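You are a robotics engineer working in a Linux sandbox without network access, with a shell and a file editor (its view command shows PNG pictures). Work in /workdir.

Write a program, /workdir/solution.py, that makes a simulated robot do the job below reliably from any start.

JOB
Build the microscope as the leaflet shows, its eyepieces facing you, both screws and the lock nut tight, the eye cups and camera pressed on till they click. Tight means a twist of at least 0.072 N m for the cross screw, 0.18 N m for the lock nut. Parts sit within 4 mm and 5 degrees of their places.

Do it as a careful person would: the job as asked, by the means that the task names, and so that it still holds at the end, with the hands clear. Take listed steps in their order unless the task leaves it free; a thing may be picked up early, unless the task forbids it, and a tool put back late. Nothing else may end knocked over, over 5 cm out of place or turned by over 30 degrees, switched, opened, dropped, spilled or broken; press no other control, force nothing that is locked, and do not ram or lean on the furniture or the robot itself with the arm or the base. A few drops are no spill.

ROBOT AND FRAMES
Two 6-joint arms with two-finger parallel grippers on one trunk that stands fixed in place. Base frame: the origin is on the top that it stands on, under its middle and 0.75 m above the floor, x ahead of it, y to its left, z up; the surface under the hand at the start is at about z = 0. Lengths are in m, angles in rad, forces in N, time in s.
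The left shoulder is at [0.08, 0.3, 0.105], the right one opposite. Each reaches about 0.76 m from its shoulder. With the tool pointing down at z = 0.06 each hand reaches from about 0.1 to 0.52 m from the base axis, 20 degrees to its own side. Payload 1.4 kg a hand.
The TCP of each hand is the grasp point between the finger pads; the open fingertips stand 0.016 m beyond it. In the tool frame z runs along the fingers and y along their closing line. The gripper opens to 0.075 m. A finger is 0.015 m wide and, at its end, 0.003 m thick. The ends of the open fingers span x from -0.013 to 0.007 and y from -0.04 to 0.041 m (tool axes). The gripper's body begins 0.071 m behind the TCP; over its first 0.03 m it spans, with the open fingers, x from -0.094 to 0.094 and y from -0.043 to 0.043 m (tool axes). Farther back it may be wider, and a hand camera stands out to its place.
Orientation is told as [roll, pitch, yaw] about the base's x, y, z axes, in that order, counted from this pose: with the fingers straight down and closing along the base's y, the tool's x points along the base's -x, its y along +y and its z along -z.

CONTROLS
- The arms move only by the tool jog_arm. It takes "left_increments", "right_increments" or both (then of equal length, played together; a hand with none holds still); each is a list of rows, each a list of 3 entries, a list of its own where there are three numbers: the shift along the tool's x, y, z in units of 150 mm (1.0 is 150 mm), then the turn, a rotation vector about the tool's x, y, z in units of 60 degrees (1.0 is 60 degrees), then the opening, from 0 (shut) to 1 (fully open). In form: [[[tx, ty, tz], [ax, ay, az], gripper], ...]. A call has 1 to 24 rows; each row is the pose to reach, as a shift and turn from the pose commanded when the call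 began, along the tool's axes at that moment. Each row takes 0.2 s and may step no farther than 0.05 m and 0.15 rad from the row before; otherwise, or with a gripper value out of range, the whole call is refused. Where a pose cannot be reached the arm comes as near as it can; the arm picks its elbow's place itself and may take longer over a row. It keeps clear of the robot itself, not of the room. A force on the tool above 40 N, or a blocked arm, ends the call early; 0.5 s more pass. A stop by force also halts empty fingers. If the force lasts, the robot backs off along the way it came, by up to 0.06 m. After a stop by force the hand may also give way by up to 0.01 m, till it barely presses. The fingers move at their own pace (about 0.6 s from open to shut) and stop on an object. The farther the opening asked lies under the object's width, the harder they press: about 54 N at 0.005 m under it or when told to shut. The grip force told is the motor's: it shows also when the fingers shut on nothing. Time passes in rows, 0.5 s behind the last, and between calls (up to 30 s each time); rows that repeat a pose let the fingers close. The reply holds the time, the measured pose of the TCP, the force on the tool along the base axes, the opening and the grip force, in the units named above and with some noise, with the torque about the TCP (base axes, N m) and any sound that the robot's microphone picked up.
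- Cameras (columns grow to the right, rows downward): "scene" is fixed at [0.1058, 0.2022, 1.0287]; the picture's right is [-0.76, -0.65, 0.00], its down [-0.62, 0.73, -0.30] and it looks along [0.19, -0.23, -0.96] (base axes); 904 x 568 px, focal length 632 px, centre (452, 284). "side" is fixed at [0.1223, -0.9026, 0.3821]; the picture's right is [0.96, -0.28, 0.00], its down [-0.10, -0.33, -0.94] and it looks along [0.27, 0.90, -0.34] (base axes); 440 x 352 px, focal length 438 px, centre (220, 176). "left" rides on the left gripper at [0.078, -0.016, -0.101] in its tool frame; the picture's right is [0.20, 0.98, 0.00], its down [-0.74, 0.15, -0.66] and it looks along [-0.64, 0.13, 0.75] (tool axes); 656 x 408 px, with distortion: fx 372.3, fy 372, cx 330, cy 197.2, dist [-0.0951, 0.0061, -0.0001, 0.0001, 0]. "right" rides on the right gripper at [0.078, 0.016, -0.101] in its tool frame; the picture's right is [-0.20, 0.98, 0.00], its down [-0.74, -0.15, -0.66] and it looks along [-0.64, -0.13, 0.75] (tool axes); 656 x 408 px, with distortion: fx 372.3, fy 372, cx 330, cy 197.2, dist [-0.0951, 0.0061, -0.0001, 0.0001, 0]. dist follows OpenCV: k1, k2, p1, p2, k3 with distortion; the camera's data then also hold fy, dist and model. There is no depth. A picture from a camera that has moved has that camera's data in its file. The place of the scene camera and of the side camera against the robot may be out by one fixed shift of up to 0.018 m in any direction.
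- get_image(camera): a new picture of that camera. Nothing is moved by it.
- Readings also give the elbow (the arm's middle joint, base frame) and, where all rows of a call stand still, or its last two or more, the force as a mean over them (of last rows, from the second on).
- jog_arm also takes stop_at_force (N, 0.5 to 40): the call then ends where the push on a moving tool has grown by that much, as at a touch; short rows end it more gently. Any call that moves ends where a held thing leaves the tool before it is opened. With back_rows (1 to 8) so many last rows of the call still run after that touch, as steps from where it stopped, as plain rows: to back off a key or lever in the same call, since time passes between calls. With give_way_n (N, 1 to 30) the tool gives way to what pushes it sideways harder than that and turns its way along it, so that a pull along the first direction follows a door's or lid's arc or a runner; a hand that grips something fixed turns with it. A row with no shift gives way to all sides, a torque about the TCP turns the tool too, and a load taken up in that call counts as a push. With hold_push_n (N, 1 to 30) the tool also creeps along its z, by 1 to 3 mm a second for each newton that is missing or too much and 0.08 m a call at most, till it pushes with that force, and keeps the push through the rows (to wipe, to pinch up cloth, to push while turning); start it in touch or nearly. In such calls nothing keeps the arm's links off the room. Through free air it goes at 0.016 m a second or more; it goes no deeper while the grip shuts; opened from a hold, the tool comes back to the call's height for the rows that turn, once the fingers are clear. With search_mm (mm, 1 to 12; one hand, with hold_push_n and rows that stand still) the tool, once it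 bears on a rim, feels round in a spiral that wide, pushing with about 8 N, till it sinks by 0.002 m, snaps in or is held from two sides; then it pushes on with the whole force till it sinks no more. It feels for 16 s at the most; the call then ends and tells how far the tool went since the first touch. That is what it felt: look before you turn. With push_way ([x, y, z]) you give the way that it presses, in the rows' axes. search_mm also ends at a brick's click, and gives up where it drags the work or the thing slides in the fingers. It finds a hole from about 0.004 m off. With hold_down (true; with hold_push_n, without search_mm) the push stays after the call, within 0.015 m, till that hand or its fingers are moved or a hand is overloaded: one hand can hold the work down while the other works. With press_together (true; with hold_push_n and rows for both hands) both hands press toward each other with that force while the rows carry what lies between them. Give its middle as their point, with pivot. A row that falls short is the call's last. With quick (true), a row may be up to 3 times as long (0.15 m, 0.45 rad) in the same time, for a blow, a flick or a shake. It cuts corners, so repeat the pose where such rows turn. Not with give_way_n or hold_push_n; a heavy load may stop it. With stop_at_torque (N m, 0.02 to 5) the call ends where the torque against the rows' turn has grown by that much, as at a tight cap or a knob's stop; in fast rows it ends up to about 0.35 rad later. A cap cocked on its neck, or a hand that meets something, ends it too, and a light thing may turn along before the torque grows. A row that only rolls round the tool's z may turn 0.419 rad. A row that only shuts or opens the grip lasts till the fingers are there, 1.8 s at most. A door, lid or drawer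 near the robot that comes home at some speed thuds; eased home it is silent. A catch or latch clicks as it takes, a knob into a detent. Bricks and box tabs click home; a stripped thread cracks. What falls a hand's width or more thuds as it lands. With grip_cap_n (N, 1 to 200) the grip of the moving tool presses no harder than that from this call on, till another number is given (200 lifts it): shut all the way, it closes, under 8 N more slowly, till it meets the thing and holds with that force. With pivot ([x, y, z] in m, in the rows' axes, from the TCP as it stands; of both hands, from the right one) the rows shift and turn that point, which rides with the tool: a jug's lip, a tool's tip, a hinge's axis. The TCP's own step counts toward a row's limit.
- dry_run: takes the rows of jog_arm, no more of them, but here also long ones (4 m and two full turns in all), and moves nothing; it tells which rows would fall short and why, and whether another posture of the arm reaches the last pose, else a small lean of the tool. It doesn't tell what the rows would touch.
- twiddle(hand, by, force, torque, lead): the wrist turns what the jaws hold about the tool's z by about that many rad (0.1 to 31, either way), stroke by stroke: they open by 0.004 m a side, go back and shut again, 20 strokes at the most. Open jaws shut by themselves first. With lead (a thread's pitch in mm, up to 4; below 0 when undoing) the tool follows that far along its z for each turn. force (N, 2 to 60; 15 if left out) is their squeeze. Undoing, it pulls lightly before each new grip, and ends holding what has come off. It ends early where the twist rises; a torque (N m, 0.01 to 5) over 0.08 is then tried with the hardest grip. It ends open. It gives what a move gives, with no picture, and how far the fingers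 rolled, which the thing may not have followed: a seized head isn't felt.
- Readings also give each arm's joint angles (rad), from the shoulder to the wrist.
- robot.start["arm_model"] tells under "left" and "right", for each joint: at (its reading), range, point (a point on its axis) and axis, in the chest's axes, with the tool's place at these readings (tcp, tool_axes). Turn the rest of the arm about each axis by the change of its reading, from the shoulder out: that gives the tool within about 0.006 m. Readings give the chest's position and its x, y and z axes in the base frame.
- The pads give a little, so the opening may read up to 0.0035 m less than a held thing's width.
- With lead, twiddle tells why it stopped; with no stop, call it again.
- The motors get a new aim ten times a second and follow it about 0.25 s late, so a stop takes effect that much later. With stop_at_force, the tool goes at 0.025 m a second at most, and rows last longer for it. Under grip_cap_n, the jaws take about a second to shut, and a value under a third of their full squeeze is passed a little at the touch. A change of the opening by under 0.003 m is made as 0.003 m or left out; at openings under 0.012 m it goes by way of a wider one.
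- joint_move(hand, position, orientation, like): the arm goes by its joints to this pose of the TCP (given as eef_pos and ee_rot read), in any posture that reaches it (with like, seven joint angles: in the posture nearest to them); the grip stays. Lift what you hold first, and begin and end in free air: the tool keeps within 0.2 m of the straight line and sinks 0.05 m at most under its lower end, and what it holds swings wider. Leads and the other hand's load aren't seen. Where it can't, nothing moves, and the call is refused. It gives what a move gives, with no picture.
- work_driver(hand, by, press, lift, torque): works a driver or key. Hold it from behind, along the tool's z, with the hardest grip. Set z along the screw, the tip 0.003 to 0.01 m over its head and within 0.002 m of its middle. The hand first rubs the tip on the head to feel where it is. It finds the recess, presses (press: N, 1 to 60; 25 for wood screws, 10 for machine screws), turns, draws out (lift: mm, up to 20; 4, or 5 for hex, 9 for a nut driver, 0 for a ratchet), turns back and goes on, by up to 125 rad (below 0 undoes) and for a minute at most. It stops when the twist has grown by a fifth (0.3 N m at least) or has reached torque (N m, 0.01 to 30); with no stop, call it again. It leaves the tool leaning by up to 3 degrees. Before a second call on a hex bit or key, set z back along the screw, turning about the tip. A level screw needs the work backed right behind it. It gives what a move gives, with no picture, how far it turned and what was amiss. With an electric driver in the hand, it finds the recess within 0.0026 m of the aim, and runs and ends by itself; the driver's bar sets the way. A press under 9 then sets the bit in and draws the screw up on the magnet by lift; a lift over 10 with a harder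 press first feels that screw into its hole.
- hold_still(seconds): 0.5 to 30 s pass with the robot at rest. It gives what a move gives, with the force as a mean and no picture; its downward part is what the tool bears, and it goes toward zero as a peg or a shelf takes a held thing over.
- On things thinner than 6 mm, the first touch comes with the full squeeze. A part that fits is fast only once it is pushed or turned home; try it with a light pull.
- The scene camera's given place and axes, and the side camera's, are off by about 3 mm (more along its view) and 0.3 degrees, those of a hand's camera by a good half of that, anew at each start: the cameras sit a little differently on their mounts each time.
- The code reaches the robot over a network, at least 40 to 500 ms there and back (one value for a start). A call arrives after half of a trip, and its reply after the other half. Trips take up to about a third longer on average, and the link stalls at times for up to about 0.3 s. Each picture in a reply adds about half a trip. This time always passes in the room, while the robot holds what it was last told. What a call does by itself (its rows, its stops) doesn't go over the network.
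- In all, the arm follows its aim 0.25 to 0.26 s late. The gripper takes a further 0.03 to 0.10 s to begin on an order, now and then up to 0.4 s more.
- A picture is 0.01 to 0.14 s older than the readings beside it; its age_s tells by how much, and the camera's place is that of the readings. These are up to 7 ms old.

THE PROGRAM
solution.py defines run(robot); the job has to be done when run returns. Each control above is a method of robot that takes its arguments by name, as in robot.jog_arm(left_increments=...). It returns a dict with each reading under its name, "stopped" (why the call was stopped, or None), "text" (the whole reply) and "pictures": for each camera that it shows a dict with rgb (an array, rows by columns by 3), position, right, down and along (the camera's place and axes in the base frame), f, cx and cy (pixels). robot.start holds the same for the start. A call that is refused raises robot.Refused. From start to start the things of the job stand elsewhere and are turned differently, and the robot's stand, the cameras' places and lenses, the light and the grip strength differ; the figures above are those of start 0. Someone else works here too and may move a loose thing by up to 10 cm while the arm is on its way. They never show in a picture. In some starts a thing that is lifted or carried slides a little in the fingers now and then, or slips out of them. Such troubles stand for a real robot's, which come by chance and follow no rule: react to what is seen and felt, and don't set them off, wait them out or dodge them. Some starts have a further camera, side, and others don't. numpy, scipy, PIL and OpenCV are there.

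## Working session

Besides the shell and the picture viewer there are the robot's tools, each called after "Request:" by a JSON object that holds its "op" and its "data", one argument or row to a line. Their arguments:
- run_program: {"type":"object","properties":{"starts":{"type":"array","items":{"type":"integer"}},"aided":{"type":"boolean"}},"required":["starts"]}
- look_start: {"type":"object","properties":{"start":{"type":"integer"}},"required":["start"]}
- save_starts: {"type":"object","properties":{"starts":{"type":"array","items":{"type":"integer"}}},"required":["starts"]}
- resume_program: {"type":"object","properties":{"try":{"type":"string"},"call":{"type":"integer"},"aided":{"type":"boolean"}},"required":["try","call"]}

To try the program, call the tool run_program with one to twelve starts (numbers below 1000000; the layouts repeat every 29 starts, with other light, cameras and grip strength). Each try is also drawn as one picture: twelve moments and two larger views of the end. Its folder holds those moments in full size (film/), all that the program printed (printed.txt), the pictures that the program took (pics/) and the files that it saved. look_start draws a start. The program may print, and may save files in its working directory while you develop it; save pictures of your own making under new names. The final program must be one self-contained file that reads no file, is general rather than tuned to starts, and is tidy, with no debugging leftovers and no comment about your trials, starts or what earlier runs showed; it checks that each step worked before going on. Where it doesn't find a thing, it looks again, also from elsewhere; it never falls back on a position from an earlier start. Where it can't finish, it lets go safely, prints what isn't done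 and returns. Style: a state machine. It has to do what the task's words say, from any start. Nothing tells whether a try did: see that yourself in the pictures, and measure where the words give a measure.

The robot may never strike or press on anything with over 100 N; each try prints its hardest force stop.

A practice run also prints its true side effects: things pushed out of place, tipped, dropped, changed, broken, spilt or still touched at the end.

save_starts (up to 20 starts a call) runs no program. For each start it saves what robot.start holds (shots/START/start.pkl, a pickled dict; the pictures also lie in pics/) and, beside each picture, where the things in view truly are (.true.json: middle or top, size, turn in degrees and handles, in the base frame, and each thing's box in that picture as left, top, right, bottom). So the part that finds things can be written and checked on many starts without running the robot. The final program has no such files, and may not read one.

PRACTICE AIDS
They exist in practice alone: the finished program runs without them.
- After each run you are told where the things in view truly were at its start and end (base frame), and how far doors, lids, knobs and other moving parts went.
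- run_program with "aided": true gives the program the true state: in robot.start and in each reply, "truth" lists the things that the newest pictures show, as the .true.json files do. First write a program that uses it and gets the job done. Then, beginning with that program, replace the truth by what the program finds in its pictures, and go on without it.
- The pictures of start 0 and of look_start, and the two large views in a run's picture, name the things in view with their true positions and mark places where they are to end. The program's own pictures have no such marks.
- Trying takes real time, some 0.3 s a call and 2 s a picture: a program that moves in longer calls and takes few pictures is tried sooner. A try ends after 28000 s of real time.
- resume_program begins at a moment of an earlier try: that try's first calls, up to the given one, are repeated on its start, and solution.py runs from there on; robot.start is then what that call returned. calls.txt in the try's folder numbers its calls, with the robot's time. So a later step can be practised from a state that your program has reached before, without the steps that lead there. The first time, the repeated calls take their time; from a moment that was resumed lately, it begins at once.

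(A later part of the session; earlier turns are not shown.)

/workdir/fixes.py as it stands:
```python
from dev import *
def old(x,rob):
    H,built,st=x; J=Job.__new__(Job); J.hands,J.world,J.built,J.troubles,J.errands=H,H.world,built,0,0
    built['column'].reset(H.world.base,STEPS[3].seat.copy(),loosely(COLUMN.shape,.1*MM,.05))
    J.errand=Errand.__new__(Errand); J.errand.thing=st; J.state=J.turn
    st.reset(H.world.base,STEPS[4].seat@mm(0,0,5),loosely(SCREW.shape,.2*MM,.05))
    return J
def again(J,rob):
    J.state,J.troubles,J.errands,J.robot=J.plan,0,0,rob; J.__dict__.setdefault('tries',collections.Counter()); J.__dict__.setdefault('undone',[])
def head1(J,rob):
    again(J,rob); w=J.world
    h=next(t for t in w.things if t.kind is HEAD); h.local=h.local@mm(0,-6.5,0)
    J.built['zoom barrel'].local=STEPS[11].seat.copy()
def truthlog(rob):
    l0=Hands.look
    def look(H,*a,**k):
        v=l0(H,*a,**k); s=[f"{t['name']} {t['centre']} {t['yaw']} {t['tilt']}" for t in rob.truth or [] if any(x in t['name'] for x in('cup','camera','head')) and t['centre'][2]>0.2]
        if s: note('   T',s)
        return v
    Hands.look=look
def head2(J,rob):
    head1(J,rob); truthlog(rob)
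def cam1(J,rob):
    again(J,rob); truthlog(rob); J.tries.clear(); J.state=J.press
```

```bash
cd /workdir && cat solution.py && ls && wc -l src/*.py && cat rs.sh tr.sh
```

```text
import sys; sys.path.insert(0,'/workdir')
from fixes import *
def run(robot): go(robot,None,99,None)
__pycache__
b0.pkl
b1.pkl
ba_14_0.pkl
ba_14_5.pkl
build.py
cu
dev.py
devlib.py
dims.json
dv.py
e1.py
e12.py
e13.py
e14.py
exp1.py
exp10.py
exp11.py
exp2.py
exp3.py
exp9.py
f1.py
f2.py
f3.py
f4.py
f5.py
final.py
fitdev.py
fixes.py
lg.sh
mv.py
oa.txt
ob.txt
off
ov.py
pdev.py
pics
r16.sh
rs.sh
runs
shots
solution.py
src
start0
sub.py
t1.py
t10.py
t11.py
t12.py
t13.py
t14.py
t15.py
t16.py
t17.py
t18.py
t19.py
t2.py
t20.py
t21.py
t22.py
t23.py
t24.py
t25.py
t26.py
t27.py
t28.py
t29.py
t3.py
t30.py
t31.py
t32.py
t33.py
t34.py
t35.py
t36.py
t37.py
t38.py
t39.py
t4.py
t40.py
t41.py
t42.py
t43.py
t44.py
t45.py
t46.py
t47.py
t48.py
t49.py
t5.py
t50.py
t51.py
t52.py
t53.py
t54.py
t55.py
t56.py
t57.py
t58.py
t59.py
t6.py
t60.py
t61.py
t62.py
t63.py
t64.py
t65.py
t66.py
t67.py
t7.py
t70.py
t71.py
t72.py
t73.py
t74.py
t75.py
t76.py
t77.py
t8.py
t9.py
tab.py
tr.sh
v
views.pkl
vis.py
vt.py
   129 src/a_geom.py
   187 src/b_shape.py
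   196 src/c_parts.py
   216 src/d_picture.py
   127 src/e_kin.py
   184 src/f_belief.py
   271 src/g_world.py
   266 src/h_find.py
   138 src/h_space.py
   361 src/i_plan.py
   162 src/j_arm.py
   298 src/k_hands.py
   239 src/l_fit.py
   144 src/m_turn.py
    86 src/n_base.py
   248 src/o_job.py
  3252 total
#!/bin/sh
# rs.sh TRY CALL UPTO [fixname]: write a solution.py that resumes the job (TRY - = fresh)
if [ "$1" = - ]; then R=None; else R="('$1',$2)"; fi
printf "import sys; sys.path.insert(0,'/workdir')\nfrom fixes import *\ndef run(robot): go(robot,$R,$3,${4:-None})\n" > /workdir/solution.py
#!/bin/sh
# tr.sh RUN [starts]: troubles only
r=$(printf %03d $1); shift
for d in $( [ $# -gt 0 ] && for s in "$@"; do echo runs/${r}_start$s; done || ls -d runs/${r}_start* ); do printf "== %s: " ${d#*start}
grep -E "TROUBLE|thud|Traceback|passed its limit|would meet|blocked" $d/log.txt | sed -E 's/ +! stopped.*passed its limit at ([0-9]+).*/ FORCE\1/; s/ +! .*would meet the (robot|other).*/ MEET-\1/; s/ +! .*heard:/ /; s/TROUBLE (the )?//; s/is not in its place/LOST/' | awk '{k=$0; sub(/^[0-9]+ +/,"",k); if(k!=p) printf "%s | ", $0; p=k}' | cut -c1-${W:-900}; echo; done
```

Request:
{"op": "run_program", "data": {
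  "starts": [34,14,51,45,29,15,19,24],
  "aided": true
}}

```text
start 34: the program ran to its end; ended at 2275 s after 1452 calls; force stops 0; side effects: none; picture: runs/066_start34/film.png
truly, at the start (base frame, m): microscope base middle [0.399, -0.387, 0.015], turned -99.0 degrees; stage disc middle [0.128, -0.097, 0.004], turned 169.0 degrees; stage clip middle [0.144, -0.347, 0.009], turned -34.0 degrees; stage clip middle [0.134, -0.258, 0.009], turned 33.0 degrees; upright column middle [0.485, -0.096, 0.089], turned -107.0 degrees; long spacer middle [0.598, 0.021, 0.035], turned -110.0 degrees; ring lamp middle [0.392, -0.19, 0.01], turned 180.0 degrees; short spacer middle [0.567, -0.116, 0.01], turned -110.0 degrees; focus arm middle [0.297, -0.099, 0.025], turned 178.0 degrees; zoom barrel middle [0.238, -0.331, 0.051], turned -64.0 degrees; binocular head middle [0.536, -0.677, 0.031], turned -113.0 degrees; eyepiece middle [0.25, -0.254, 0.022], turned -78.0 degrees; eyepiece middle [0.293, -0.549, 0.022], turned 89.0 degrees; camera tube middle [0.248, -0.604, 0.021], turned 75.0 degrees; cross screw middle [0.482, -0.579, 0.004], turned 90.0 degrees; cross screw middle [0.29, -0.509, 0.004], turned 4.0 degrees
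truly, at the end (base frame, m): microscope base middle [0.399, -0.387, 0.015], turned -99.0 degrees; stage disc middle [0.37, -0.383, 0.022], turned 70.0 degrees; stage clip middle [0.381, -0.418, 0.027], turned 109.0 degrees; stage clip middle [0.392, -0.352, 0.027], turned -126.0 degrees; upright column middle [0.459, -0.396, 0.107], turned -99.0 degrees; long spacer middle [0.459, -0.396, 0.061], turned -99.0 degrees; ring lamp middle [0.4, -0.388, 0.106], turned -99.0 degrees; short spacer middle [0.459, -0.397, 0.126], turned -99.0 degrees; focus arm middle [0.407, -0.389, 0.161], turned -99.0 degrees; zoom barrel middle [0.37, -0.383, 0.159], turned -61.0 degrees; binocular head middle [0.36, -0.381, 0.231], turned -99.0 degrees; eyepiece middle [0.33, -0.346, 0.253], turned -100.0 degrees; eyepiece middle [0.321, -0.407, 0.253], turned 102.0 degrees; camera tube middle [0.384, -0.385, 0.258], turned 126.0 degrees; lock nut middle [0.459, -0.396, 0.194], turned 167.0 degrees; eye cup middle [0.306, -0.405, 0.268], turned -66.0 degrees
The microscope is built.

start 14: the program ran to its end; ended at 2566 s after 1379 calls; force stops 2, the hardest at 51 N; side effects: none; picture: runs/066_start14/film.png
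truly, at the start (base frame, m): microscope base middle [0.316, -0.081, 0.015], turned -89.0 degrees; stage disc middle [0.082, 0.15, 0.004], turned -56.0 degrees; stage clip middle [0.122, -0.151, 0.009], turned 87.0 degrees; stage clip middle [0.132, -0.353, 0.009], turned -29.0 degrees; upright column middle [0.431, 0.103, 0.089], turned 73.0 degrees; long spacer middle [0.416, 0.205, 0.035], turned 126.0 degrees; ring lamp middle [0.316, 0.102, 0.01], turned 180.0 degrees; short spacer middle [0.345, 0.257, 0.01], turned 152.0 degrees; focus arm middle [0.206, 0.202, 0.025], turned 14.0 degrees; zoom barrel middle [0.427, -0.225, 0.051], turned -107.0 degrees; binocular head middle [0.505, -0.373, 0.031], turned 28.0 degrees; eyepiece middle [0.182, -0.085, 0.022], turned 2.0 degrees; eyepiece middle [0.388, -0.345, 0.022], turned -117.0 degrees; camera tube middle [0.247, -0.315, 0.021], turned 122.0 degrees; cross screw middle [0.242, 0.03, 0.004], turned 166.0 degrees; cross screw middle [0.171, 0.033, 0.004], turned -92.0 degrees
truly, at the end (base frame, m): microscope base middle [0.316, -0.081, 0.015], turned -89.0 degrees; stage disc middle [0.286, -0.082, 0.022], turned 7.0 degrees; stage clip middle [0.303, -0.048, 0.027], turned -116.0 degrees; upright column middle [0.377, -0.08, 0.107], turned 91.0 degrees; long spacer middle [0.377, -0.08, 0.061], turned 92.0 degrees; ring lamp middle [0.317, -0.081, 0.106], turned -89.0 degrees; short spacer middle [0.377, -0.08, 0.126], turned -89.0 degrees; focus arm middle [0.324, -0.081, 0.161], turned -89.0 degrees; zoom barrel middle [0.287, -0.082, 0.159], turned -77.0 degrees; binocular head middle [0.277, -0.082, 0.231], turned -89.0 degrees; eyepiece middle [0.243, -0.113, 0.253], turned 143.0 degrees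; eyepiece middle [0.242, -0.052, 0.253], turned -66.0 degrees; camera tube middle [0.302, -0.081, 0.258], turned 94.0 degrees; cross screw middle [0.376, -0.048, 0.02], turned 27.0 degrees; lock nut middle [0.377, -0.08, 0.194], turned 136.0 degrees; eye cup middle [0.226, -0.052, 0.268], turned 115.0 degrees
Stopped because the hand does not come to the camera.
Not done: the camera.

start 51: the program ran to its end; ended at 2321 s after 1346 calls; force stops 0; side effects: none; picture: runs/066_start51/film.png
truly, at the start (base frame, m): microscope base middle [0.397, -0.075, 0.015], turned -81.0 degrees; stage disc middle [0.255, 0.086, 0.004], turned -90.0 degrees; stage clip middle [0.102, 0.064, 0.009], turned 78.0 degrees; stage clip middle [0.35, -0.364, 0.009], turned -93.0 degrees; upright column middle [0.478, 0.104, 0.089], turned 98.0 degrees; long spacer middle [0.216, 0.179, 0.035], turned -141.0 degrees; ring lamp middle [0.392, 0.11, 0.01], turned 180.0 degrees; short spacer middle [0.416, 0.275, 0.01], turned 157.0 degrees; focus arm middle [0.305, 0.205, 0.025], turned 180.0 degrees; zoom barrel middle [0.425, -0.238, 0.051], turned 163.0 degrees; binocular head middle [0.578, -0.379, 0.031], turned 105.0 degrees; eyepiece middle [0.236, -0.093, 0.022], turned 127.0 degrees; eyepiece middle [0.414, -0.342, 0.022], turned -120.0 degrees; camera tube middle [0.355, -0.28, 0.021], turned 162.0 degrees; cross screw middle [0.194, -0.379, 0.004], turned 125.0 degrees; cross screw middle [0.35, -0.22, 0.004], turned -101.0 degrees
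truly, at the end (base frame, m): microscope base middle [0.397, -0.075, 0.015], turned -81.0 degrees; stage disc middle [0.368, -0.079, 0.022], turned -36.0 degrees; stage clip middle [0.39, -0.11, 0.027], turned 127.0 degrees; stage clip middle [0.379, -0.044, 0.027], turned -109.0 degrees; upright column middle [0.457, -0.065, 0.107], turned 99.0 degrees; long spacer middle [0.457, -0.065, 0.061], turned 99.0 degrees; ring lamp middle [0.398, -0.075, 0.106], turned -81.0 degrees; short spacer middle [0.457, -0.065, 0.126], turned 99.0 degrees; focus arm middle [0.405, -0.074, 0.161], turned -81.0 degrees; zoom barrel middle [0.368, -0.08, 0.159], turned -172.0 degrees; binocular head middle [0.358, -0.082, 0.231], turned -81.0 degrees; eyepiece middle [0.329, -0.118, 0.253], turned -26.0 degrees; eyepiece middle [0.319, -0.056, 0.253], turned -70.0 degrees; camera tube middle [0.383, -0.078, 0.258], turned -159.0 degrees; cross screw middle [0.451, -0.034, 0.02], turned 99.0 degrees; lock nut middle [0.457, -0.065, 0.194], turned -132.0 degrees
The microscope is built.

start 45: the program ran to its end; ended at 3016 s after 1789 calls; force stops 1, the hardest at 43 N; side effects: none; picture: runs/066_start45/film.png
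truly, at the start (base frame, m): microscope base middle [0.341, -0.09, 0.015], turned -97.0 degrees; stage disc middle [0.2, 0.103, 0.004], turned 178.0 degrees; stage clip middle [0.271, 0.041, 0.009], turned 20.0 degrees; stage clip middle [0.504, -0.025, 0.009], turned 105.0 degrees; upright column middle [0.164, -0.005, 0.089], turned 101.0 degrees; long spacer middle [0.532, 0.234, 0.035], turned -99.0 degrees; ring lamp middle [0.413, 0.108, 0.01], turned -167.0 degrees; short spacer middle [0.544, 0.327, 0.01], turned 94.0 degrees; focus arm middle [0.295, 0.23, 0.025], turned -177.0 degrees; zoom barrel middle [0.477, -0.23, 0.051], turned -90.0 degrees; binocular head middle [0.469, -0.331, 0.031], turned -93.0 degrees; eyepiece middle [0.199, -0.382, 0.022], turned -24.0 degrees; eyepiece middle [0.497, -0.15, 0.022], turned -106.0 degrees; camera tube middle [0.379, -0.374, 0.021], turned -136.0 degrees; cross screw middle [0.118, -0.133, 0.004], turned -41.0 degrees; cross screw middle [0.299, -0.347, 0.004], turned 65.0 degrees
truly, at the end (base frame, m): microscope base middle [0.341, -0.09, 0.015], turned -97.0 degrees; stage disc middle [0.311, -0.087, 0.022], turned -159.0 degrees; stage clip middle [0.333, -0.055, 0.027], turned -125.0 degrees; stage clip middle [0.324, -0.122, 0.027], turned 112.0 degrees; upright column middle [0.401, -0.097, 0.107], turned 83.0 degrees; long spacer middle [0.401, -0.097, 0.061], turned -98.0 degrees; ring lamp middle [0.341, -0.09, 0.106], turned -98.0 degrees; short spacer middle [0.401, -0.098, 0.126], turned 82.0 degrees; focus arm middle [0.348, -0.091, 0.161], turned -98.0 degrees; zoom barrel middle [0.312, -0.086, 0.159], turned -65.0 degrees; binocular head middle [0.302, -0.084, 0.231], turned -98.0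 degrees; eyepiece middle [0.263, -0.11, 0.253], turned -70.0 degrees; eyepiece middle [0.272, -0.048, 0.253], turned -66.0 degrees; camera tube middle [0.326, -0.088, 0.258], turned -108.0 degrees; lock nut middle [0.401, -0.097, 0.194], turned 20.0 degrees; eye cup middle [0.21, -0.027, 0.016], turned 21.0 degrees
Not done: the click of the left eye cup.

start 29: the program ran to its end; ended at 2823 s after 1565 calls; force stops 0; side effects: none; picture: runs/066_start29/film.png
truly, at the start (base frame, m): microscope base middle [0.333, -0.063, 0.015], turned -89.0 degrees; stage disc middle [0.175, 0.202, 0.004], turned 153.0 degrees; stage clip middle [0.501, -0.084, 0.009], turned -89.0 degrees; stage clip middle [0.136, 0.104, 0.009], turned 96.0 degrees; upright column middle [0.575, 0.214, 0.089], turned 10.0 degrees; long spacer middle [0.452, 0.286, 0.035], turned -13.0 degrees; ring lamp middle [0.392, 0.11, 0.01], turned 180.0 degrees; short spacer middle [0.544, 0.324, 0.01], turned -137.0 degrees; focus arm middle [0.324, 0.249, 0.025], turned -104.0 degrees; zoom barrel middle [0.485, -0.23, 0.051], turned -99.0 degrees; binocular head middle [0.423, -0.344, 0.031], turned 11.0 degrees; eyepiece middle [0.55, -0.415, 0.022], turned -94.0 degrees; eyepiece middle [0.31, -0.38, 0.022], turned 139.0 degrees; camera tube middle [0.364, -0.206, 0.021], turned -98.0 degrees; lock nut middle [0.273, 0.063, 0.009], turned -175.0 degrees; eye cup middle [0.283, -0.186, 0.008], turned 83.0 degrees
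truly, at the end (base frame, m): microscope base middle [0.333, -0.063, 0.015], turned -89.0 degrees; stage disc middle [0.303, -0.064, 0.022], turned 35.0 degrees; stage clip middle [0.321, -0.097, 0.027], turned 119.0 degrees; stage clip middle [0.32, -0.03, 0.027], turned -116.0 degrees; upright column middle [0.393, -0.062, 0.107], turned -89.0 degrees; long spacer middle [0.393, -0.062, 0.061], turned -89.0 degrees; ring lamp middle [0.333, -0.063, 0.106], turned -89.0 degrees; short spacer middle [0.393, -0.062, 0.126], turned 91.0 degrees; focus arm middle [0.341, -0.063, 0.161], turned -89.0 degrees; zoom barrel middle [0.303, -0.064, 0.159], turned -67.0 degrees; binocular head middle [0.293, -0.064, 0.231], turned -87.0 degrees; eyepiece middle [0.26, -0.097, 0.253], turned -19.0 degrees; eyepiece middle [0.257, -0.035, 0.253], turned -131.0 degrees; camera tube middle [0.317, -0.063, 0.258], turned -65.0 degrees; cross screw middle [0.392, -0.03, 0.022], turned -178.0 degrees; lock nut middle [0.393, -0.062, 0.194], turned -150.0 degrees
The microscope is built.

start 15: the program ran to its end; ended at 2415 s after 1424 calls; force stops 0; side effects: none; picture: runs/066_start15/film.png
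truly, at the start (base frame, m): microscope base middle [0.362, -0.39, 0.015], turned -90.0 degrees; stage disc middle [0.169, -0.223, 0.004], turned -6.0 degrees; stage clip middle [0.241, -0.266, 0.009], turned 95.0 degrees; stage clip middle [0.422, -0.289, 0.009], turned 179.0 degrees; upright column middle [0.496, -0.248, 0.089], turned -89.0 degrees; long spacer middle [0.537, -0.118, 0.035], turned -80.0 degrees; ring lamp middle [0.392, -0.19, 0.01], turned 180.0 degrees; short spacer middle [0.302, -0.107, 0.01], turned -156.0 degrees; focus arm middle [0.615, -0.002, 0.025], turned 114.0 degrees; zoom barrel middle [0.289, -0.545, 0.051], turned -176.0 degrees; binocular head middle [0.441, -0.653, 0.031], turned -108.0 degrees; eyepiece middle [0.435, -0.556, 0.022], turned 41.0 degrees; eyepiece middle [0.225, -0.399, 0.022], turned -27.0 degrees; camera tube middle [0.373, -0.549, 0.021], turned 35.0 degrees; cross screw middle [0.163, -0.633, 0.004], turned -32.0 degrees; cross screw middle [0.125, -0.538, 0.004], turned -175.0 degrees
truly, at the end (base frame, m): microscope base middle [0.362, -0.39, 0.015], turned -90.0 degrees; stage disc middle [0.332, -0.389, 0.022], turned -21.0 degrees; stage clip middle [0.35, -0.356, 0.027], turned -117.0 degrees; upright column middle [0.422, -0.39, 0.107], turned 90.0 degrees; long spacer middle [0.422, -0.39, 0.061], turned -90.0 degrees; ring lamp middle [0.363, -0.39, 0.106], turned -90.0 degrees; short spacer middle [0.422, -0.391, 0.126], turned 90.0 degrees; focus arm middle [0.37, -0.39, 0.161], turned -90.0 degrees; zoom barrel middle [0.333, -0.39, 0.159], turned -148.0 degrees; binocular head middle [0.323, -0.39, 0.231], turned -89.0 degrees; eyepiece middle [0.288, -0.421, 0.253], turned -147.0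 degrees; eyepiece middle [0.287, -0.359, 0.253], turned 115.0 degrees; camera tube middle [0.348, -0.389, 0.258], turned 7.0 degrees; lock nut middle [0.422, -0.39, 0.194], turned -161.0 degrees; eye cup middle [0.272, -0.36, 0.268], turned -45.0 degrees; eye cup middle [0.273, -0.421, 0.268], turned -89.0 degrees
The microscope is built.

start 19: the program ran to its end; ended at 2676 s after 1407 calls; force stops 1, the hardest at 42 N; side effects: none; picture: runs/066_start19/film.png
truly, at the start (base frame, m): microscope base middle [0.379, -0.497, 0.015], turned -88.0 degrees; stage disc middle [0.2, -0.353, 0.004], turned -74.0 degrees; stage clip middle [0.237, -0.453, 0.009], turned -88.0 degrees; stage clip middle [0.279, -0.644, 0.009], turned -20.0 degrees; upright column middle [0.491, -0.337, 0.089], turned -89.0 degrees; long spacer middle [0.595, -0.181, 0.035], turned -44.0 degrees; ring lamp middle [0.4, -0.246, 0.01], turned -175.0 degrees; short spacer middle [0.439, -0.122, 0.01], turned -116.0 degrees; focus arm middle [0.227, -0.128, 0.025], turned 87.0 degrees; zoom barrel middle [0.226, -0.758, 0.051], turned 79.0 degrees; binocular head middle [0.47, -0.733, 0.031], turned -97.0 degrees; eyepiece middle [0.317, -0.713, 0.022], turned 139.0 degrees; eyepiece middle [0.488, -0.619, 0.022], turned -92.0 degrees; camera tube middle [0.562, -0.756, 0.021], turned 148.0 degrees; cross screw middle [0.35, -0.792, 0.004], turned 50.0 degrees; cross screw middle [0.361, -0.372, 0.004], turned 153.0 degrees
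truly, at the end (base frame, m): microscope base middle [0.379, -0.497, 0.015], turned -88.0 degrees; stage clip middle [0.368, -0.531, 0.027], turned 120.0 degrees; stage clip middle [0.366, -0.464, 0.027], turned -116.0 degrees; upright column middle [0.44, -0.495, 0.107], turned 92.0 degrees; long spacer middle [0.44, -0.496, 0.061], turned -88.0 degrees; ring lamp middle [0.38, -0.498, 0.106], turned -88.0 degrees; short spacer middle [0.44, -0.496, 0.126], turned 92.0 degrees; focus arm middle [0.387, -0.497, 0.161], turned -88.0 degrees; zoom barrel middle [0.35, -0.498, 0.159], turned 124.0 degrees; binocular head middle [0.34, -0.498, 0.231], turned -88.0 degrees; eyepiece middle [0.306, -0.53, 0.253], turned 144.0 degrees; eyepiece middle [0.304, -0.468, 0.253], turned -139.0 degrees; camera tube middle [0.365, -0.498, 0.258], turned 120.0 degrees; cross screw middle [0.438, -0.463, 0.02], turned 32.0 degrees; lock nut middle [0.44, -0.495, 0.194], turned -177.0 degrees; eye cup middle [0.29, -0.531, 0.268], turned 58.0 degrees
The microscope is built.

start 24: the program ran to its end; ended at 3212 s after 1634 calls; force stops 0; side effects: sp leaflet was pushed out of place; picture: runs/066_start24/film.png
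truly, at the start (base frame, m): microscope base middle [0.362, -0.19, 0.015], turned -90.0 degrees; stage disc middle [0.227, -0.006, 0.004], turned 163.0 degrees; stage clip middle [0.159, -0.067, 0.009], turned -96.0 degrees; stage clip middle [0.203, -0.192, 0.009], turned -21.0 degrees; upright column middle [0.553, 0.146, 0.089], turned 73.0 degrees; long spacer middle [0.456, 0.027, 0.035], turned -86.0 degrees; ring lamp middle [0.345, -0.013, 0.01], turned 171.0 degrees; short spacer middle [0.144, 0.044, 0.01], turned 62.0 degrees; focus arm middle [0.369, 0.161, 0.025], turned 76.0 degrees; zoom barrel middle [0.458, -0.324, 0.051], turned -73.0 degrees; binocular head middle [0.585, -0.512, 0.031], turned -40.0 degrees; eyepiece middle [0.312, -0.312, 0.022], turned -97.0 degrees; eyepiece middle [0.462, -0.036, 0.022], turned -161.0 degrees; camera tube middle [0.282, -0.364, 0.021], turned -40.0 degrees; cross screw middle [0.381, -0.295, 0.004], turned -57.0 degrees; cross screw middle [0.2, -0.449, 0.004], turned 171.0 degrees
truly, at the end (base frame, m): microscope base middle [0.362, -0.19, 0.015], turned -90.0 degrees; stage disc middle [0.332, -0.19, 0.022], turned 118.0 degrees; stage clip middle [0.349, -0.157, 0.027], turned -118.0 degrees; stage clip middle [0.349, -0.224, 0.027], turned 118.0 degrees; upright column middle [0.422, -0.19, 0.107], turned 90.0 degrees; long spacer middle [0.422, -0.19, 0.061], turned -90.0 degrees; ring lamp middle [0.362, -0.19, 0.106], turned -90.0 degrees; short spacer middle [0.422, -0.19, 0.126], turned -90.0 degrees; focus arm middle [0.369, -0.19, 0.161], turned -90.0 degrees; zoom barrel middle [0.332, -0.19, 0.159], turned -28.0 degrees; binocular head middle [0.322, -0.189, 0.231], turned -90.0 degrees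; eyepiece middle [0.287, -0.159, 0.253], turned -61.0 degrees; eyepiece middle [0.288, -0.221, 0.253], turned -10.0 degrees; camera tube middle [0.347, -0.189, 0.258], turned -70.0 degrees; cross screw middle [0.422, -0.158, 0.02], turned 87.0 degrees; lock nut middle [0.422, -0.19, 0.194], turned -88.0 degrees
The microscope is built.
```

```bash
cd /workdir && ./tr.sh 66
```

```text
== 14: 99 FORCE46 | 100 FORCE51 | 101 hand does not come to the stage clip | 162 MEET-robot | 164 hand does not come to the camera | 563 right screw does not get tight | 629 MEET-robot | 631 hand does not come to the camera | 635 long spacer has moved | 928 MEET-robot | 930 hand does not come to the camera | 1221 right arm does not reach | 1292 MEET-robot | 1294 hand does not come to the camera | 1294 there is no way to get at the camera | 1318 MEET-other | 1318 left arm was stopped on its way | 1329 MEET-robot | 1331 hand does not come to the camera | 1331 there is no way to get at the camera | 1374 MEET-robot | 1376 hand does not come to the camera | 

== 15: 918 focus arm LOST | 

== 19: 169 hand does not come to the camera tube | 262 FORCE42 | 263 hand does not come to the screw | 442 screw LOST | 1192 binocular head LOST | 

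== 24: 475 screw LOST | 

== 29: 74 stage clip LOST | 

== 34: 445 hand does not come to the screw | 

== 45: 63 stage disc is not home | 600 long spacer has slid in the fingers | 721 FORCE43 | 793 hand does not come to the short spacer | 1223  thud | 1514 camera tube does not go in | 

== 51: 62 stage disc is not home | 1171 eye cup LOST | 
```

```bash
cd /workdir && cat src/o_job.py
```

```text
from n_base import *
# ---------------------------------------------------------------------------------------------
# The job, as a state machine. Each state is a method that gives the next one.

SHADING_STEP, HEAD_STEP = (next(step for step in STEPS if step.kind is kind) for kind in (LAMP, HEAD))


class Job:
    MOST_TROUBLES, MOST_ERRANDS, MOST_TRIES = 12, 25, 4

    def __init__(self, robot):
        self.robot, self.hands = robot, Hands(robot)
        self.world = self.hands.world
        self.built, self.tries, self.undone = {"base": self.world.base}, collections.Counter(), []
        self.errand = self.trouble = None
        self.troubles = self.errands = 0
        self.state = self.survey

    @property
    def step(self):
        return next((step for step in STEPS if step.name not in self.built), None)

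    @property
    def carrier(self):
        return self.built[self.step.carrier]

    @property
    def parts(self):
        """The things that may serve for the step in hand."""
        return [thing for thing in self.world.things if thing.kind is self.step.kind and thing not in self.built.values()]

    @property
    def fitted(self):
        """The part that has been put in its place but not yet accepted."""
        return next((thing for thing in self.parts if thing.known and thing.parent is self.carrier), None)

    @property
    def askew(self):
        """The first step whose part may have spun out of line."""
        for step in STEPS:
            thing = self.built.get(step.name)
            if step.spins and thing and self.tries["straightening", step.name] < self.MOST_TRIES:
                if abs(step.offset(thing)[5]) + math.sqrt(thing.doubt(thing.parent)[5, 5]) > 3 * DEG:
                    return step
        return None

    def run(self):
        while self.state:
            try:
                self.state = self.state()
            except (Trouble, self.robot.Refused) as trouble:
                note("TROUBLE", trouble)
                self.trouble, self.troubles = trouble, self.troubles + getattr(trouble, "weight", 1)
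                self.state = self.recover if self.troubles < self.MOST_TROUBLES else self.give_up
            checkpoint(self)

    def survey(self):
        self.hands.survey()
        return self.plan

    def plan(self):
        world, step = self.world, self.step
        self.need([world.base])
        if step is FACING_STEP and not self.fitted and world.askance() and self.errands < self.MOST_ERRANDS:
            return self.face
        if self.askew:
            return self.straighten
        if step is None:
            return self.finish
        if self.fitted:
            return self.check
        return self.stage if step.kind in (COLUMN, LONG, BARREL) else self.fetch

    def stage(self):
        """Before the microscope grows, brings in the parts that would be out of reach in their turn."""
        for thing in self.world.movable():
            if thing not in self.parts and self.tries["staging", thing] < self.MOST_TRIES and not stays_in_reach(self.world, thing):
                self.errand = rescue(self.world, thing)
                self.tries["staging", thing] += 1 if self.errand else self.MOST_TRIES
                note("errand staging", thing.kind.name, self.errand and (self.errand.thing.kind.name, desc(self.errand.pick), desc(self.errand.goal), self.errand.goal.T[:2, 3]))
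                if self.errand:
                    return self.take
        return self.fetch

    def fetch(self):
        self.need(self.parts)
        errand = self.step.thread and self.errands < 4 and Turning(self.hands, self.step, self.carrier, self.parts[0]).clearing()
        return self.start(errand or Fetching(self.world, self.step, self.carrier).errand(self.errands < 3))

    def need(self, things):
        if not any(thing.known for thing in things):
            self.hands.find(things[:1], things[0].T[:2, 3])
            if not things[0].known:
                raise Stuck("no %s is found" % things[0].kind.name)

    def start(self, errand):
        self.errand, self.errands = errand, self.errands + 1
        if errand is None or self.errands > self.MOST_ERRANDS:
            raise Stuck("there is no way to get at the %s" % self.step.name)
        note("errand", self.step.name, errand.thing.kind.name, errand.fits, desc(errand.pick), desc(errand.goal), errand.goal.T[:2, 3])
        return self.take

    def face(self):
        """Turns the base to face the robot, once the parts round it are cleared away."""
        facing = Facing(self.hands, self.built["column"])
        errand = facing.clearing()
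        if errand:
            return self.start(errand)
        self.errands += 1
        facing.stroke()
        if not self.world.askance():
            self.errands = self.troubles = 0
        return self.plan

    def take(self):
        self.hands.pick(self.errand.thing, self.errand.pick)
        return self.fit if self.errand.fits else self.set_down

    def set_down(self):
        self.hands.put(self.errand.goal)
        return self.plan

    def fit(self):
        fitting = Fitting(self.hands, self.step, self.carrier, self.errand.goal)
        fitting.insert()
        fitting.let_go()
        self.trouble = None
        return self.check

    def check(self):
        """Looks whether the part sits in its place. One that doesn't is taken off and fitted anew."""
        step, thing = self.step, self.fitted
        self.hands.examine(thing, step)
        if self.askew:
            return self.straighten
        if not step.is_home(thing):
            thing.loosen(loosely(thing.shape, 1 * MM, np.array([2, 2, 0.1])))
            self.hands.examine(thing, step, 2)
        if not step.is_home(thing):
            thing.rise = (self.carrier.T @ step.seat)[:3, 2] * (max(step.depth - step.offset(thing)[2], 0) + HOVER)
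            thing.attach(None)
            raise Trouble("the %s is not home" % step.name)
        if step.clicks and not self.world.clicked:
            return self.press
        return self.turn if step.thread else self.accept

    def press(self):
        step, thing = self.step, self.fitted
        self.tries["pressing", step.name] += 1
        if self.tries["pressing", step.name] > self.MOST_TRIES:
            self.undone.append("the click of the " + step.name)
            return self.accept
        Pressing(self.hands, step, thing).run()
        HEAD_STEP.seat_in_belief(self.carrier)
        thing.loosen(spread(0.7 * MM, 0.1))
        return self.check

    def turn(self):
        Turning(self.hands, self.step, self.carrier, self.fitted).run(self.trouble is not None)
        return self.accept

    def accept(self):
        step, thing = self.step, self.fitted
        step.seat_in_belief(thing)
        self.built[step.name], self.trouble, self.troubles, self.errands = thing, None, 0, 0
        self.world.refused.clear()
        self.tries.clear()
        for other in self.built.values() if self.step is SHADING_STEP else ():
            other.loosen(other.spin())
        return self.plan

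    def straighten(self):
        step = self.askew
        thing = self.built[step.name]
        self.tries["straightening", step.name] += 1
        self.hands.examine(thing, step, 1)
        stance = abs(step.offset(thing)[5]) > 2 * DEG and turning_stance(self.world, thing, -step.offset(thing)[5])
        note("straighten", step.name, step.offset(thing), stance and desc(stance))
        if stance:
            self.hands.seize(thing, stance)
            fitting = Fitting(self.hands, step, self.built[step.carrier], stance)
            fitting.straighten()
            fitting.let_go()
            self.hands.examine(thing, step, 1)
            step.seat_in_belief(thing)
        return self.plan

    def recover(self):
        if isinstance(self.trouble, Lost):
            self.seek(self.trouble.thing)
        elif isinstance(self.trouble, Stuck):
            self.world.refused.clear()
            self.doubt_parts()
            self.hands.look_round()
        self.empty_hands()
        return self.plan

    def doubt_parts(self):
        """Looks from near by whether the parts for the step in hand lie where they are believed to."""
        for thing in self.parts if self.step else ():
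            if thing.known and thing.loose:
                view = self.hands.inspect(apply(thing.T, thing.shape.centre), lambda ray: 2 * ray[2], "right" if thing.T[1, 3] < 0.08 else "left")
                if not self.hands.vouches(view, thing):
                    self.world.doubt_in(thing)

    def seek(self, thing):
        if thing not in self.built.values() or len(self.built) == 1:
            over_seat = thing.parent and thing in self.parts and norm((inv(self.carrier.T @ self.step.seat) @ thing.T)[:2, 3]) < 0.02
            self.hands.forget(thing)
            if not (over_seat and self.hands.finds_in_seat(thing, self.step, self.carrier)):
                self.hands.find([thing], thing.T[:2, 3])

    def empty_hands(self):
        """Puts a held part back where it came from; a built one is let go where it is."""
        for arm in self.hands.arms.values():
            step = next((step for step in STEPS if arm.held and self.built.get(step.name) is arm.held), None)
            if step:
                arm.held.attach(self.built[step.carrier])
                arm.grip(min(arm.tool.width + 7 * MM, FULL))
            elif arm.held:
                self.hands.put_away(arm, self.errand.pick)

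    def give_up(self):
        for action in (self.empty_hands, self.hands.lower_and_open, self.hands.park_both):
            with contextlib.suppress(Trouble, self.robot.Refused):
                action()
        print("Stopped because %s." % self.trouble)
        return self.report

    def finish(self):
        self.hands.park_both()
        return self.report

    def report(self):
        for step in STEPS:
            if step.name not in self.built:
                self.undone.append("the " + step.name)
            elif step.spins and abs(step.offset(self.built[step.name])[5]) > 5 * DEG:
                self.undone.append("the heading of the " + step.name)
        print("Not done: %s." % ", ".join(self.undone) if self.undone else "The microscope is built.")


def run(robot):
    Job(robot).run()


def checkpoint(job):
    pass
```

```bash
cd /workdir && cat src/m_turn.py && cat lg.sh
```

```text
from l_fit import *
# ---------------------------------------------------------------------------------------------
# Running a screw or a nut down. The tool can't stand upright over either, so the leaning hand
# pinches the head and swings round the thread's axis, stroke by stroke. Its pads are the clutch.


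class Swing:
    """A way to hold a head, and the angles round its axis between which the hand is free to go."""

    def __init__(self, hand, lean, flip):
        self.hand, self.lean, self.flip, self.first, self.last = hand, lean, flip, 0.0, 0.0

    @property
    def middle(self):
        return (self.first + self.last) / 2

    @property
    def size(self):
        return self.first - self.last

    def shortened(self, size):
        swing, half = copy.copy(self), min(size, self.size) / 2
        swing.first, swing.last = self.middle + half, self.middle - half
        return swing


class Turning:
    def __init__(self, hands, step, carrier, thing):
        self.hands, self.step, self.carrier, self.thing = hands, step, carrier, thing
        self.head, self.thread = step.kind.shape.solids[-1], step.thread
        self.opening = 2 * self.head.outer[0] + 6 * MM
        self.arm = None

    def goal(self, swing, angle, height):
        """The tool's pose, with the fingers' lowest corner on the axis, for a head that stands so high."""
        corner = self.head.T[2, 3] - self.head.height + max(height, 0) + self.thread.over
        return (self.carrier.T @ self.step.seat @ rz(angle) @ shift(0, 0, corner)
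                @ ry(-swing.lean) @ DOWN @ rz(swing.flip) @ mm(6 if swing.flip else -7, 0, -16))

    def plan(self, ignored=()):
        """The swing that is longest, and easy on the joints."""
        planner, angles, options = Planner(self.hands.world, self.thing, ignored), np.arange(360, 0, -4) * DEG, []

        def free(swing, angle):
            poses = [self.goal(swing, angle, height) for height in (2 * MM, self.thread.travel + 8 * MM)]
            return (all(planner.strain(swing.hand, T) < math.inf for T in poses)
                    and planner.crowding(swing.hand, poses, self.opening + 7 * MM) < math.inf)

        for swing in [Swing(hand, lean * DEG, flip) for hand in HANDS for lean in (*LEANS[1:-1], 15, 54) for flip in (0, math.pi)]:
            marks = [free(swing, angle) for angle in angles] * 2
            count, k = max(((marks[k:k + 30] + [False]).index(False), k) for k in range(len(angles)))
            swing.first, swing.last = angles[k], angles[k] - (count - 1) * 4 * DEG
            options.append((count * (1 if swing.hand == "right" else 0.7) - 3 * swing.lean, swing))
        return max(options, key=lambda option: option[0])[1]

    def clearing(self):
        """An errand that takes a part away, if the swing is short and would be clearly longer for it."""
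        world = self.hands.world
        loose, now = world.movable(), self.plan()
        swing = now if now.size > 22 * DEG else self.plan(loose)
        note("swing", now.size / DEG, swing.size / DEG)
        if swing.size - now.size < 10 * DEG:
            return None
        tool = world.tools[swing.hand]
        balls = np.vstack([tool.balls(tool.rough_joints(self.goal(swing, angle, 2 * MM)), self.opening + 7 * MM)
                           for angle in np.linspace(swing.first, swing.last, 8)])
        return removal(world, [thing for thing in loose if thing is not self.thing and touches(thing, balls, BODY_GAP)], balls)

    def approach(self, swing, height):
        """Brings the open fingers to the head, at the start of the swing."""
        arm, middle = self.hands.use(swing.hand), swing.middle
        arm.travel(arm.joints_for(self.goal(swing, middle, height + HOVER)), self.opening)
        for level, tolerance in ((height + 9 * MM, 1 * MM), (max(height, 4 * MM), 0.6 * MM)):
            self.hands.look(arm.hand, self.thing)
            arm.glide([self.goal(swing, middle, level)], 3 * MM)
            arm.settle(self.goal(swing, middle, level), tolerance, FINGERTIP)
        arm.glide([self.goal(swing, angle, height) for angle in np.linspace(middle, swing.first, 6)], 0.012)

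    def rows(self, swing, height, push=0.0):
        angles = np.linspace(swing.first, swing.last, int(swing.size / 0.135) + 2)
        return [self.arm.command(shift(0, 0, -push * (angle < swing.first)) @ self.goal(swing, angle, height)) for angle in angles]

    def holds_head(self):
        return abs(self.arm.tool.width - 2 * self.head.outer[0]) < 2.5 * MM

    def stroke(self, swing, height, push):
        """Pinches the head, swings ahead, lets go and swings back. Tells whether it "turned", "stopped" or "missed"."""
        arm, rows, lead = self.arm, self.rows(swing, height, push), self.arm.lead
        arm.grip(0, self.thread.squeeze, rows[1:], stop_at_torque=self.thread.twist)
        stopped, held = arm.reply["stopped"], self.holds_head()
        note("  stroke", height * 1e3, arm.tool.width, arm.force, np.array(arm.reply[arm.hand + "_wrist_torque"]), twist(inv(self.goal(swing, swing.last, height)) @ arm.tool.T))
        reached = min(range(len(rows)), key=lambda k: norm(rows[k] - arm.aim))
        arm.grip(self.opening, then=rows[max(reached - 1, 0)::-1])
        error = apply(self.goal(swing, swing.first, height), FINGERTIP) - apply(arm.tool.T, FINGERTIP)
        arm.lead = np.clip(lead + np.r_[0.3 * error[:2], np.zeros(4)], -0.02, 0.02)
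        if not held or norm(error) > 4 * MM or stopped and "torque" not in stopped:
            note("  missed", held, error * 1e3, stopped)
            return "missed"
        return "stopped" if stopped else "turned"

    def leave(self, swing, height):
        self.thing.reset(self.carrier, self.step.seat @ shift(0, 0, max(height, 0)), spread(np.array([0.1, 0.1, 1.5]) * MM, 0.1))
        self.arm.glide([self.goal(swing, swing.first, height + 7 * MM), self.goal(swing, swing.middle, height + HOVER)], 6 * MM)

    def run_down(self, swing, height):
        """Turns till two strokes running meet the twist or one misses. Gives the head's height and whether it was the twist."""
        each, results = 1.1 * swing.size / (2 * math.pi) * self.thread.pitch, []
        self.approach(swing, height)
        while "missed" not in results and results[-2:] != ["stopped"] * 2 and len(results) < 40:
            results.append(self.stroke(swing, height, 1.5 * MM * (height > self.thread.travel - 3 * each)))
            height = max(height - each * (results[-1] == "turned"), 0.0)
        self.leave(swing, height)
        return height, results[-2:] == ["stopped"] * 2

    def pull_tight(self, swing):
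        """Lets the pads slip on the head in two short strokes, and tells whether they had hold of it."""
        arm, held = self.arm, []
        swing = swing.shortened(24 * DEG)
        self.approach(swing, 0.0)
        rows, lead = self.rows(swing, 0.0), arm.lead
        for _ in range(2):
            arm.grip(0, self.thread.squeeze)
            held.append(self.holds_head() and arm.play(rows[1:]))
            note("  firm", held[-1], arm.tool.width, arm.force, np.array(arm.reply[arm.hand + "_wrist_torque"]), twist(inv(self.goal(swing, swing.last, 0)) @ arm.tool.T))
            arm.grip(self.opening, then=rows[-2::-1] if held[-1] else rows[:1])
        arm.lead = lead
        self.leave(swing, 0.0)
        return any(held)

    def run(self, again):
        """Runs the head down till it meets the twist and is seen to be down, then pulls it tight."""
        swing = self.plan()
        if swing.size < 10 * DEG:
            raise Stuck("no hand has room to turn the %s" % self.step.name)
        self.arm = self.hands.arms[swing.hand]
        height = float(np.clip(self.step.offset(self.thing)[2], 0, self.thread.travel)) if again else self.thread.travel
        for _ in range(10):
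            height, met = self.run_down(swing, height)
            if met:
                self.hands.examine(self.thing, self.step, 1)
                height = float(np.clip(self.step.offset(self.thing)[2], 0, self.thread.travel))
                if height < 1.8 * MM and self.pull_tight(swing):
                    return
        raise Trouble("the %s does not get tight" % self.step.name)
#!/bin/sh
# lg.sh RUN [width] [start] [from call] [to call]: the log without look lines, strokes thinned
grep -v -e '  look' -e '   patch' -e '   review' -e 'next=take' -e 'next=set_down' -e 'next=fit' -e next=check -e next=accept -e next=recover -e '   leaflet' -e nudged -e '   T ' -e ' probe' -e 'held up' /workdir/runs/$(printf %03d $1)_start${3:-*}/log.txt | awk -v f=${4:-0} -v t=${5:-99999} '(($1+0>=f && $1+0<=t) || $1+0==0) && (!/  stroke/ || n++%15==0)' | sed 's/; the commanded pose is now the measured one//; s/== checkpoint/==/' | cut -c1-${2:-200}
```

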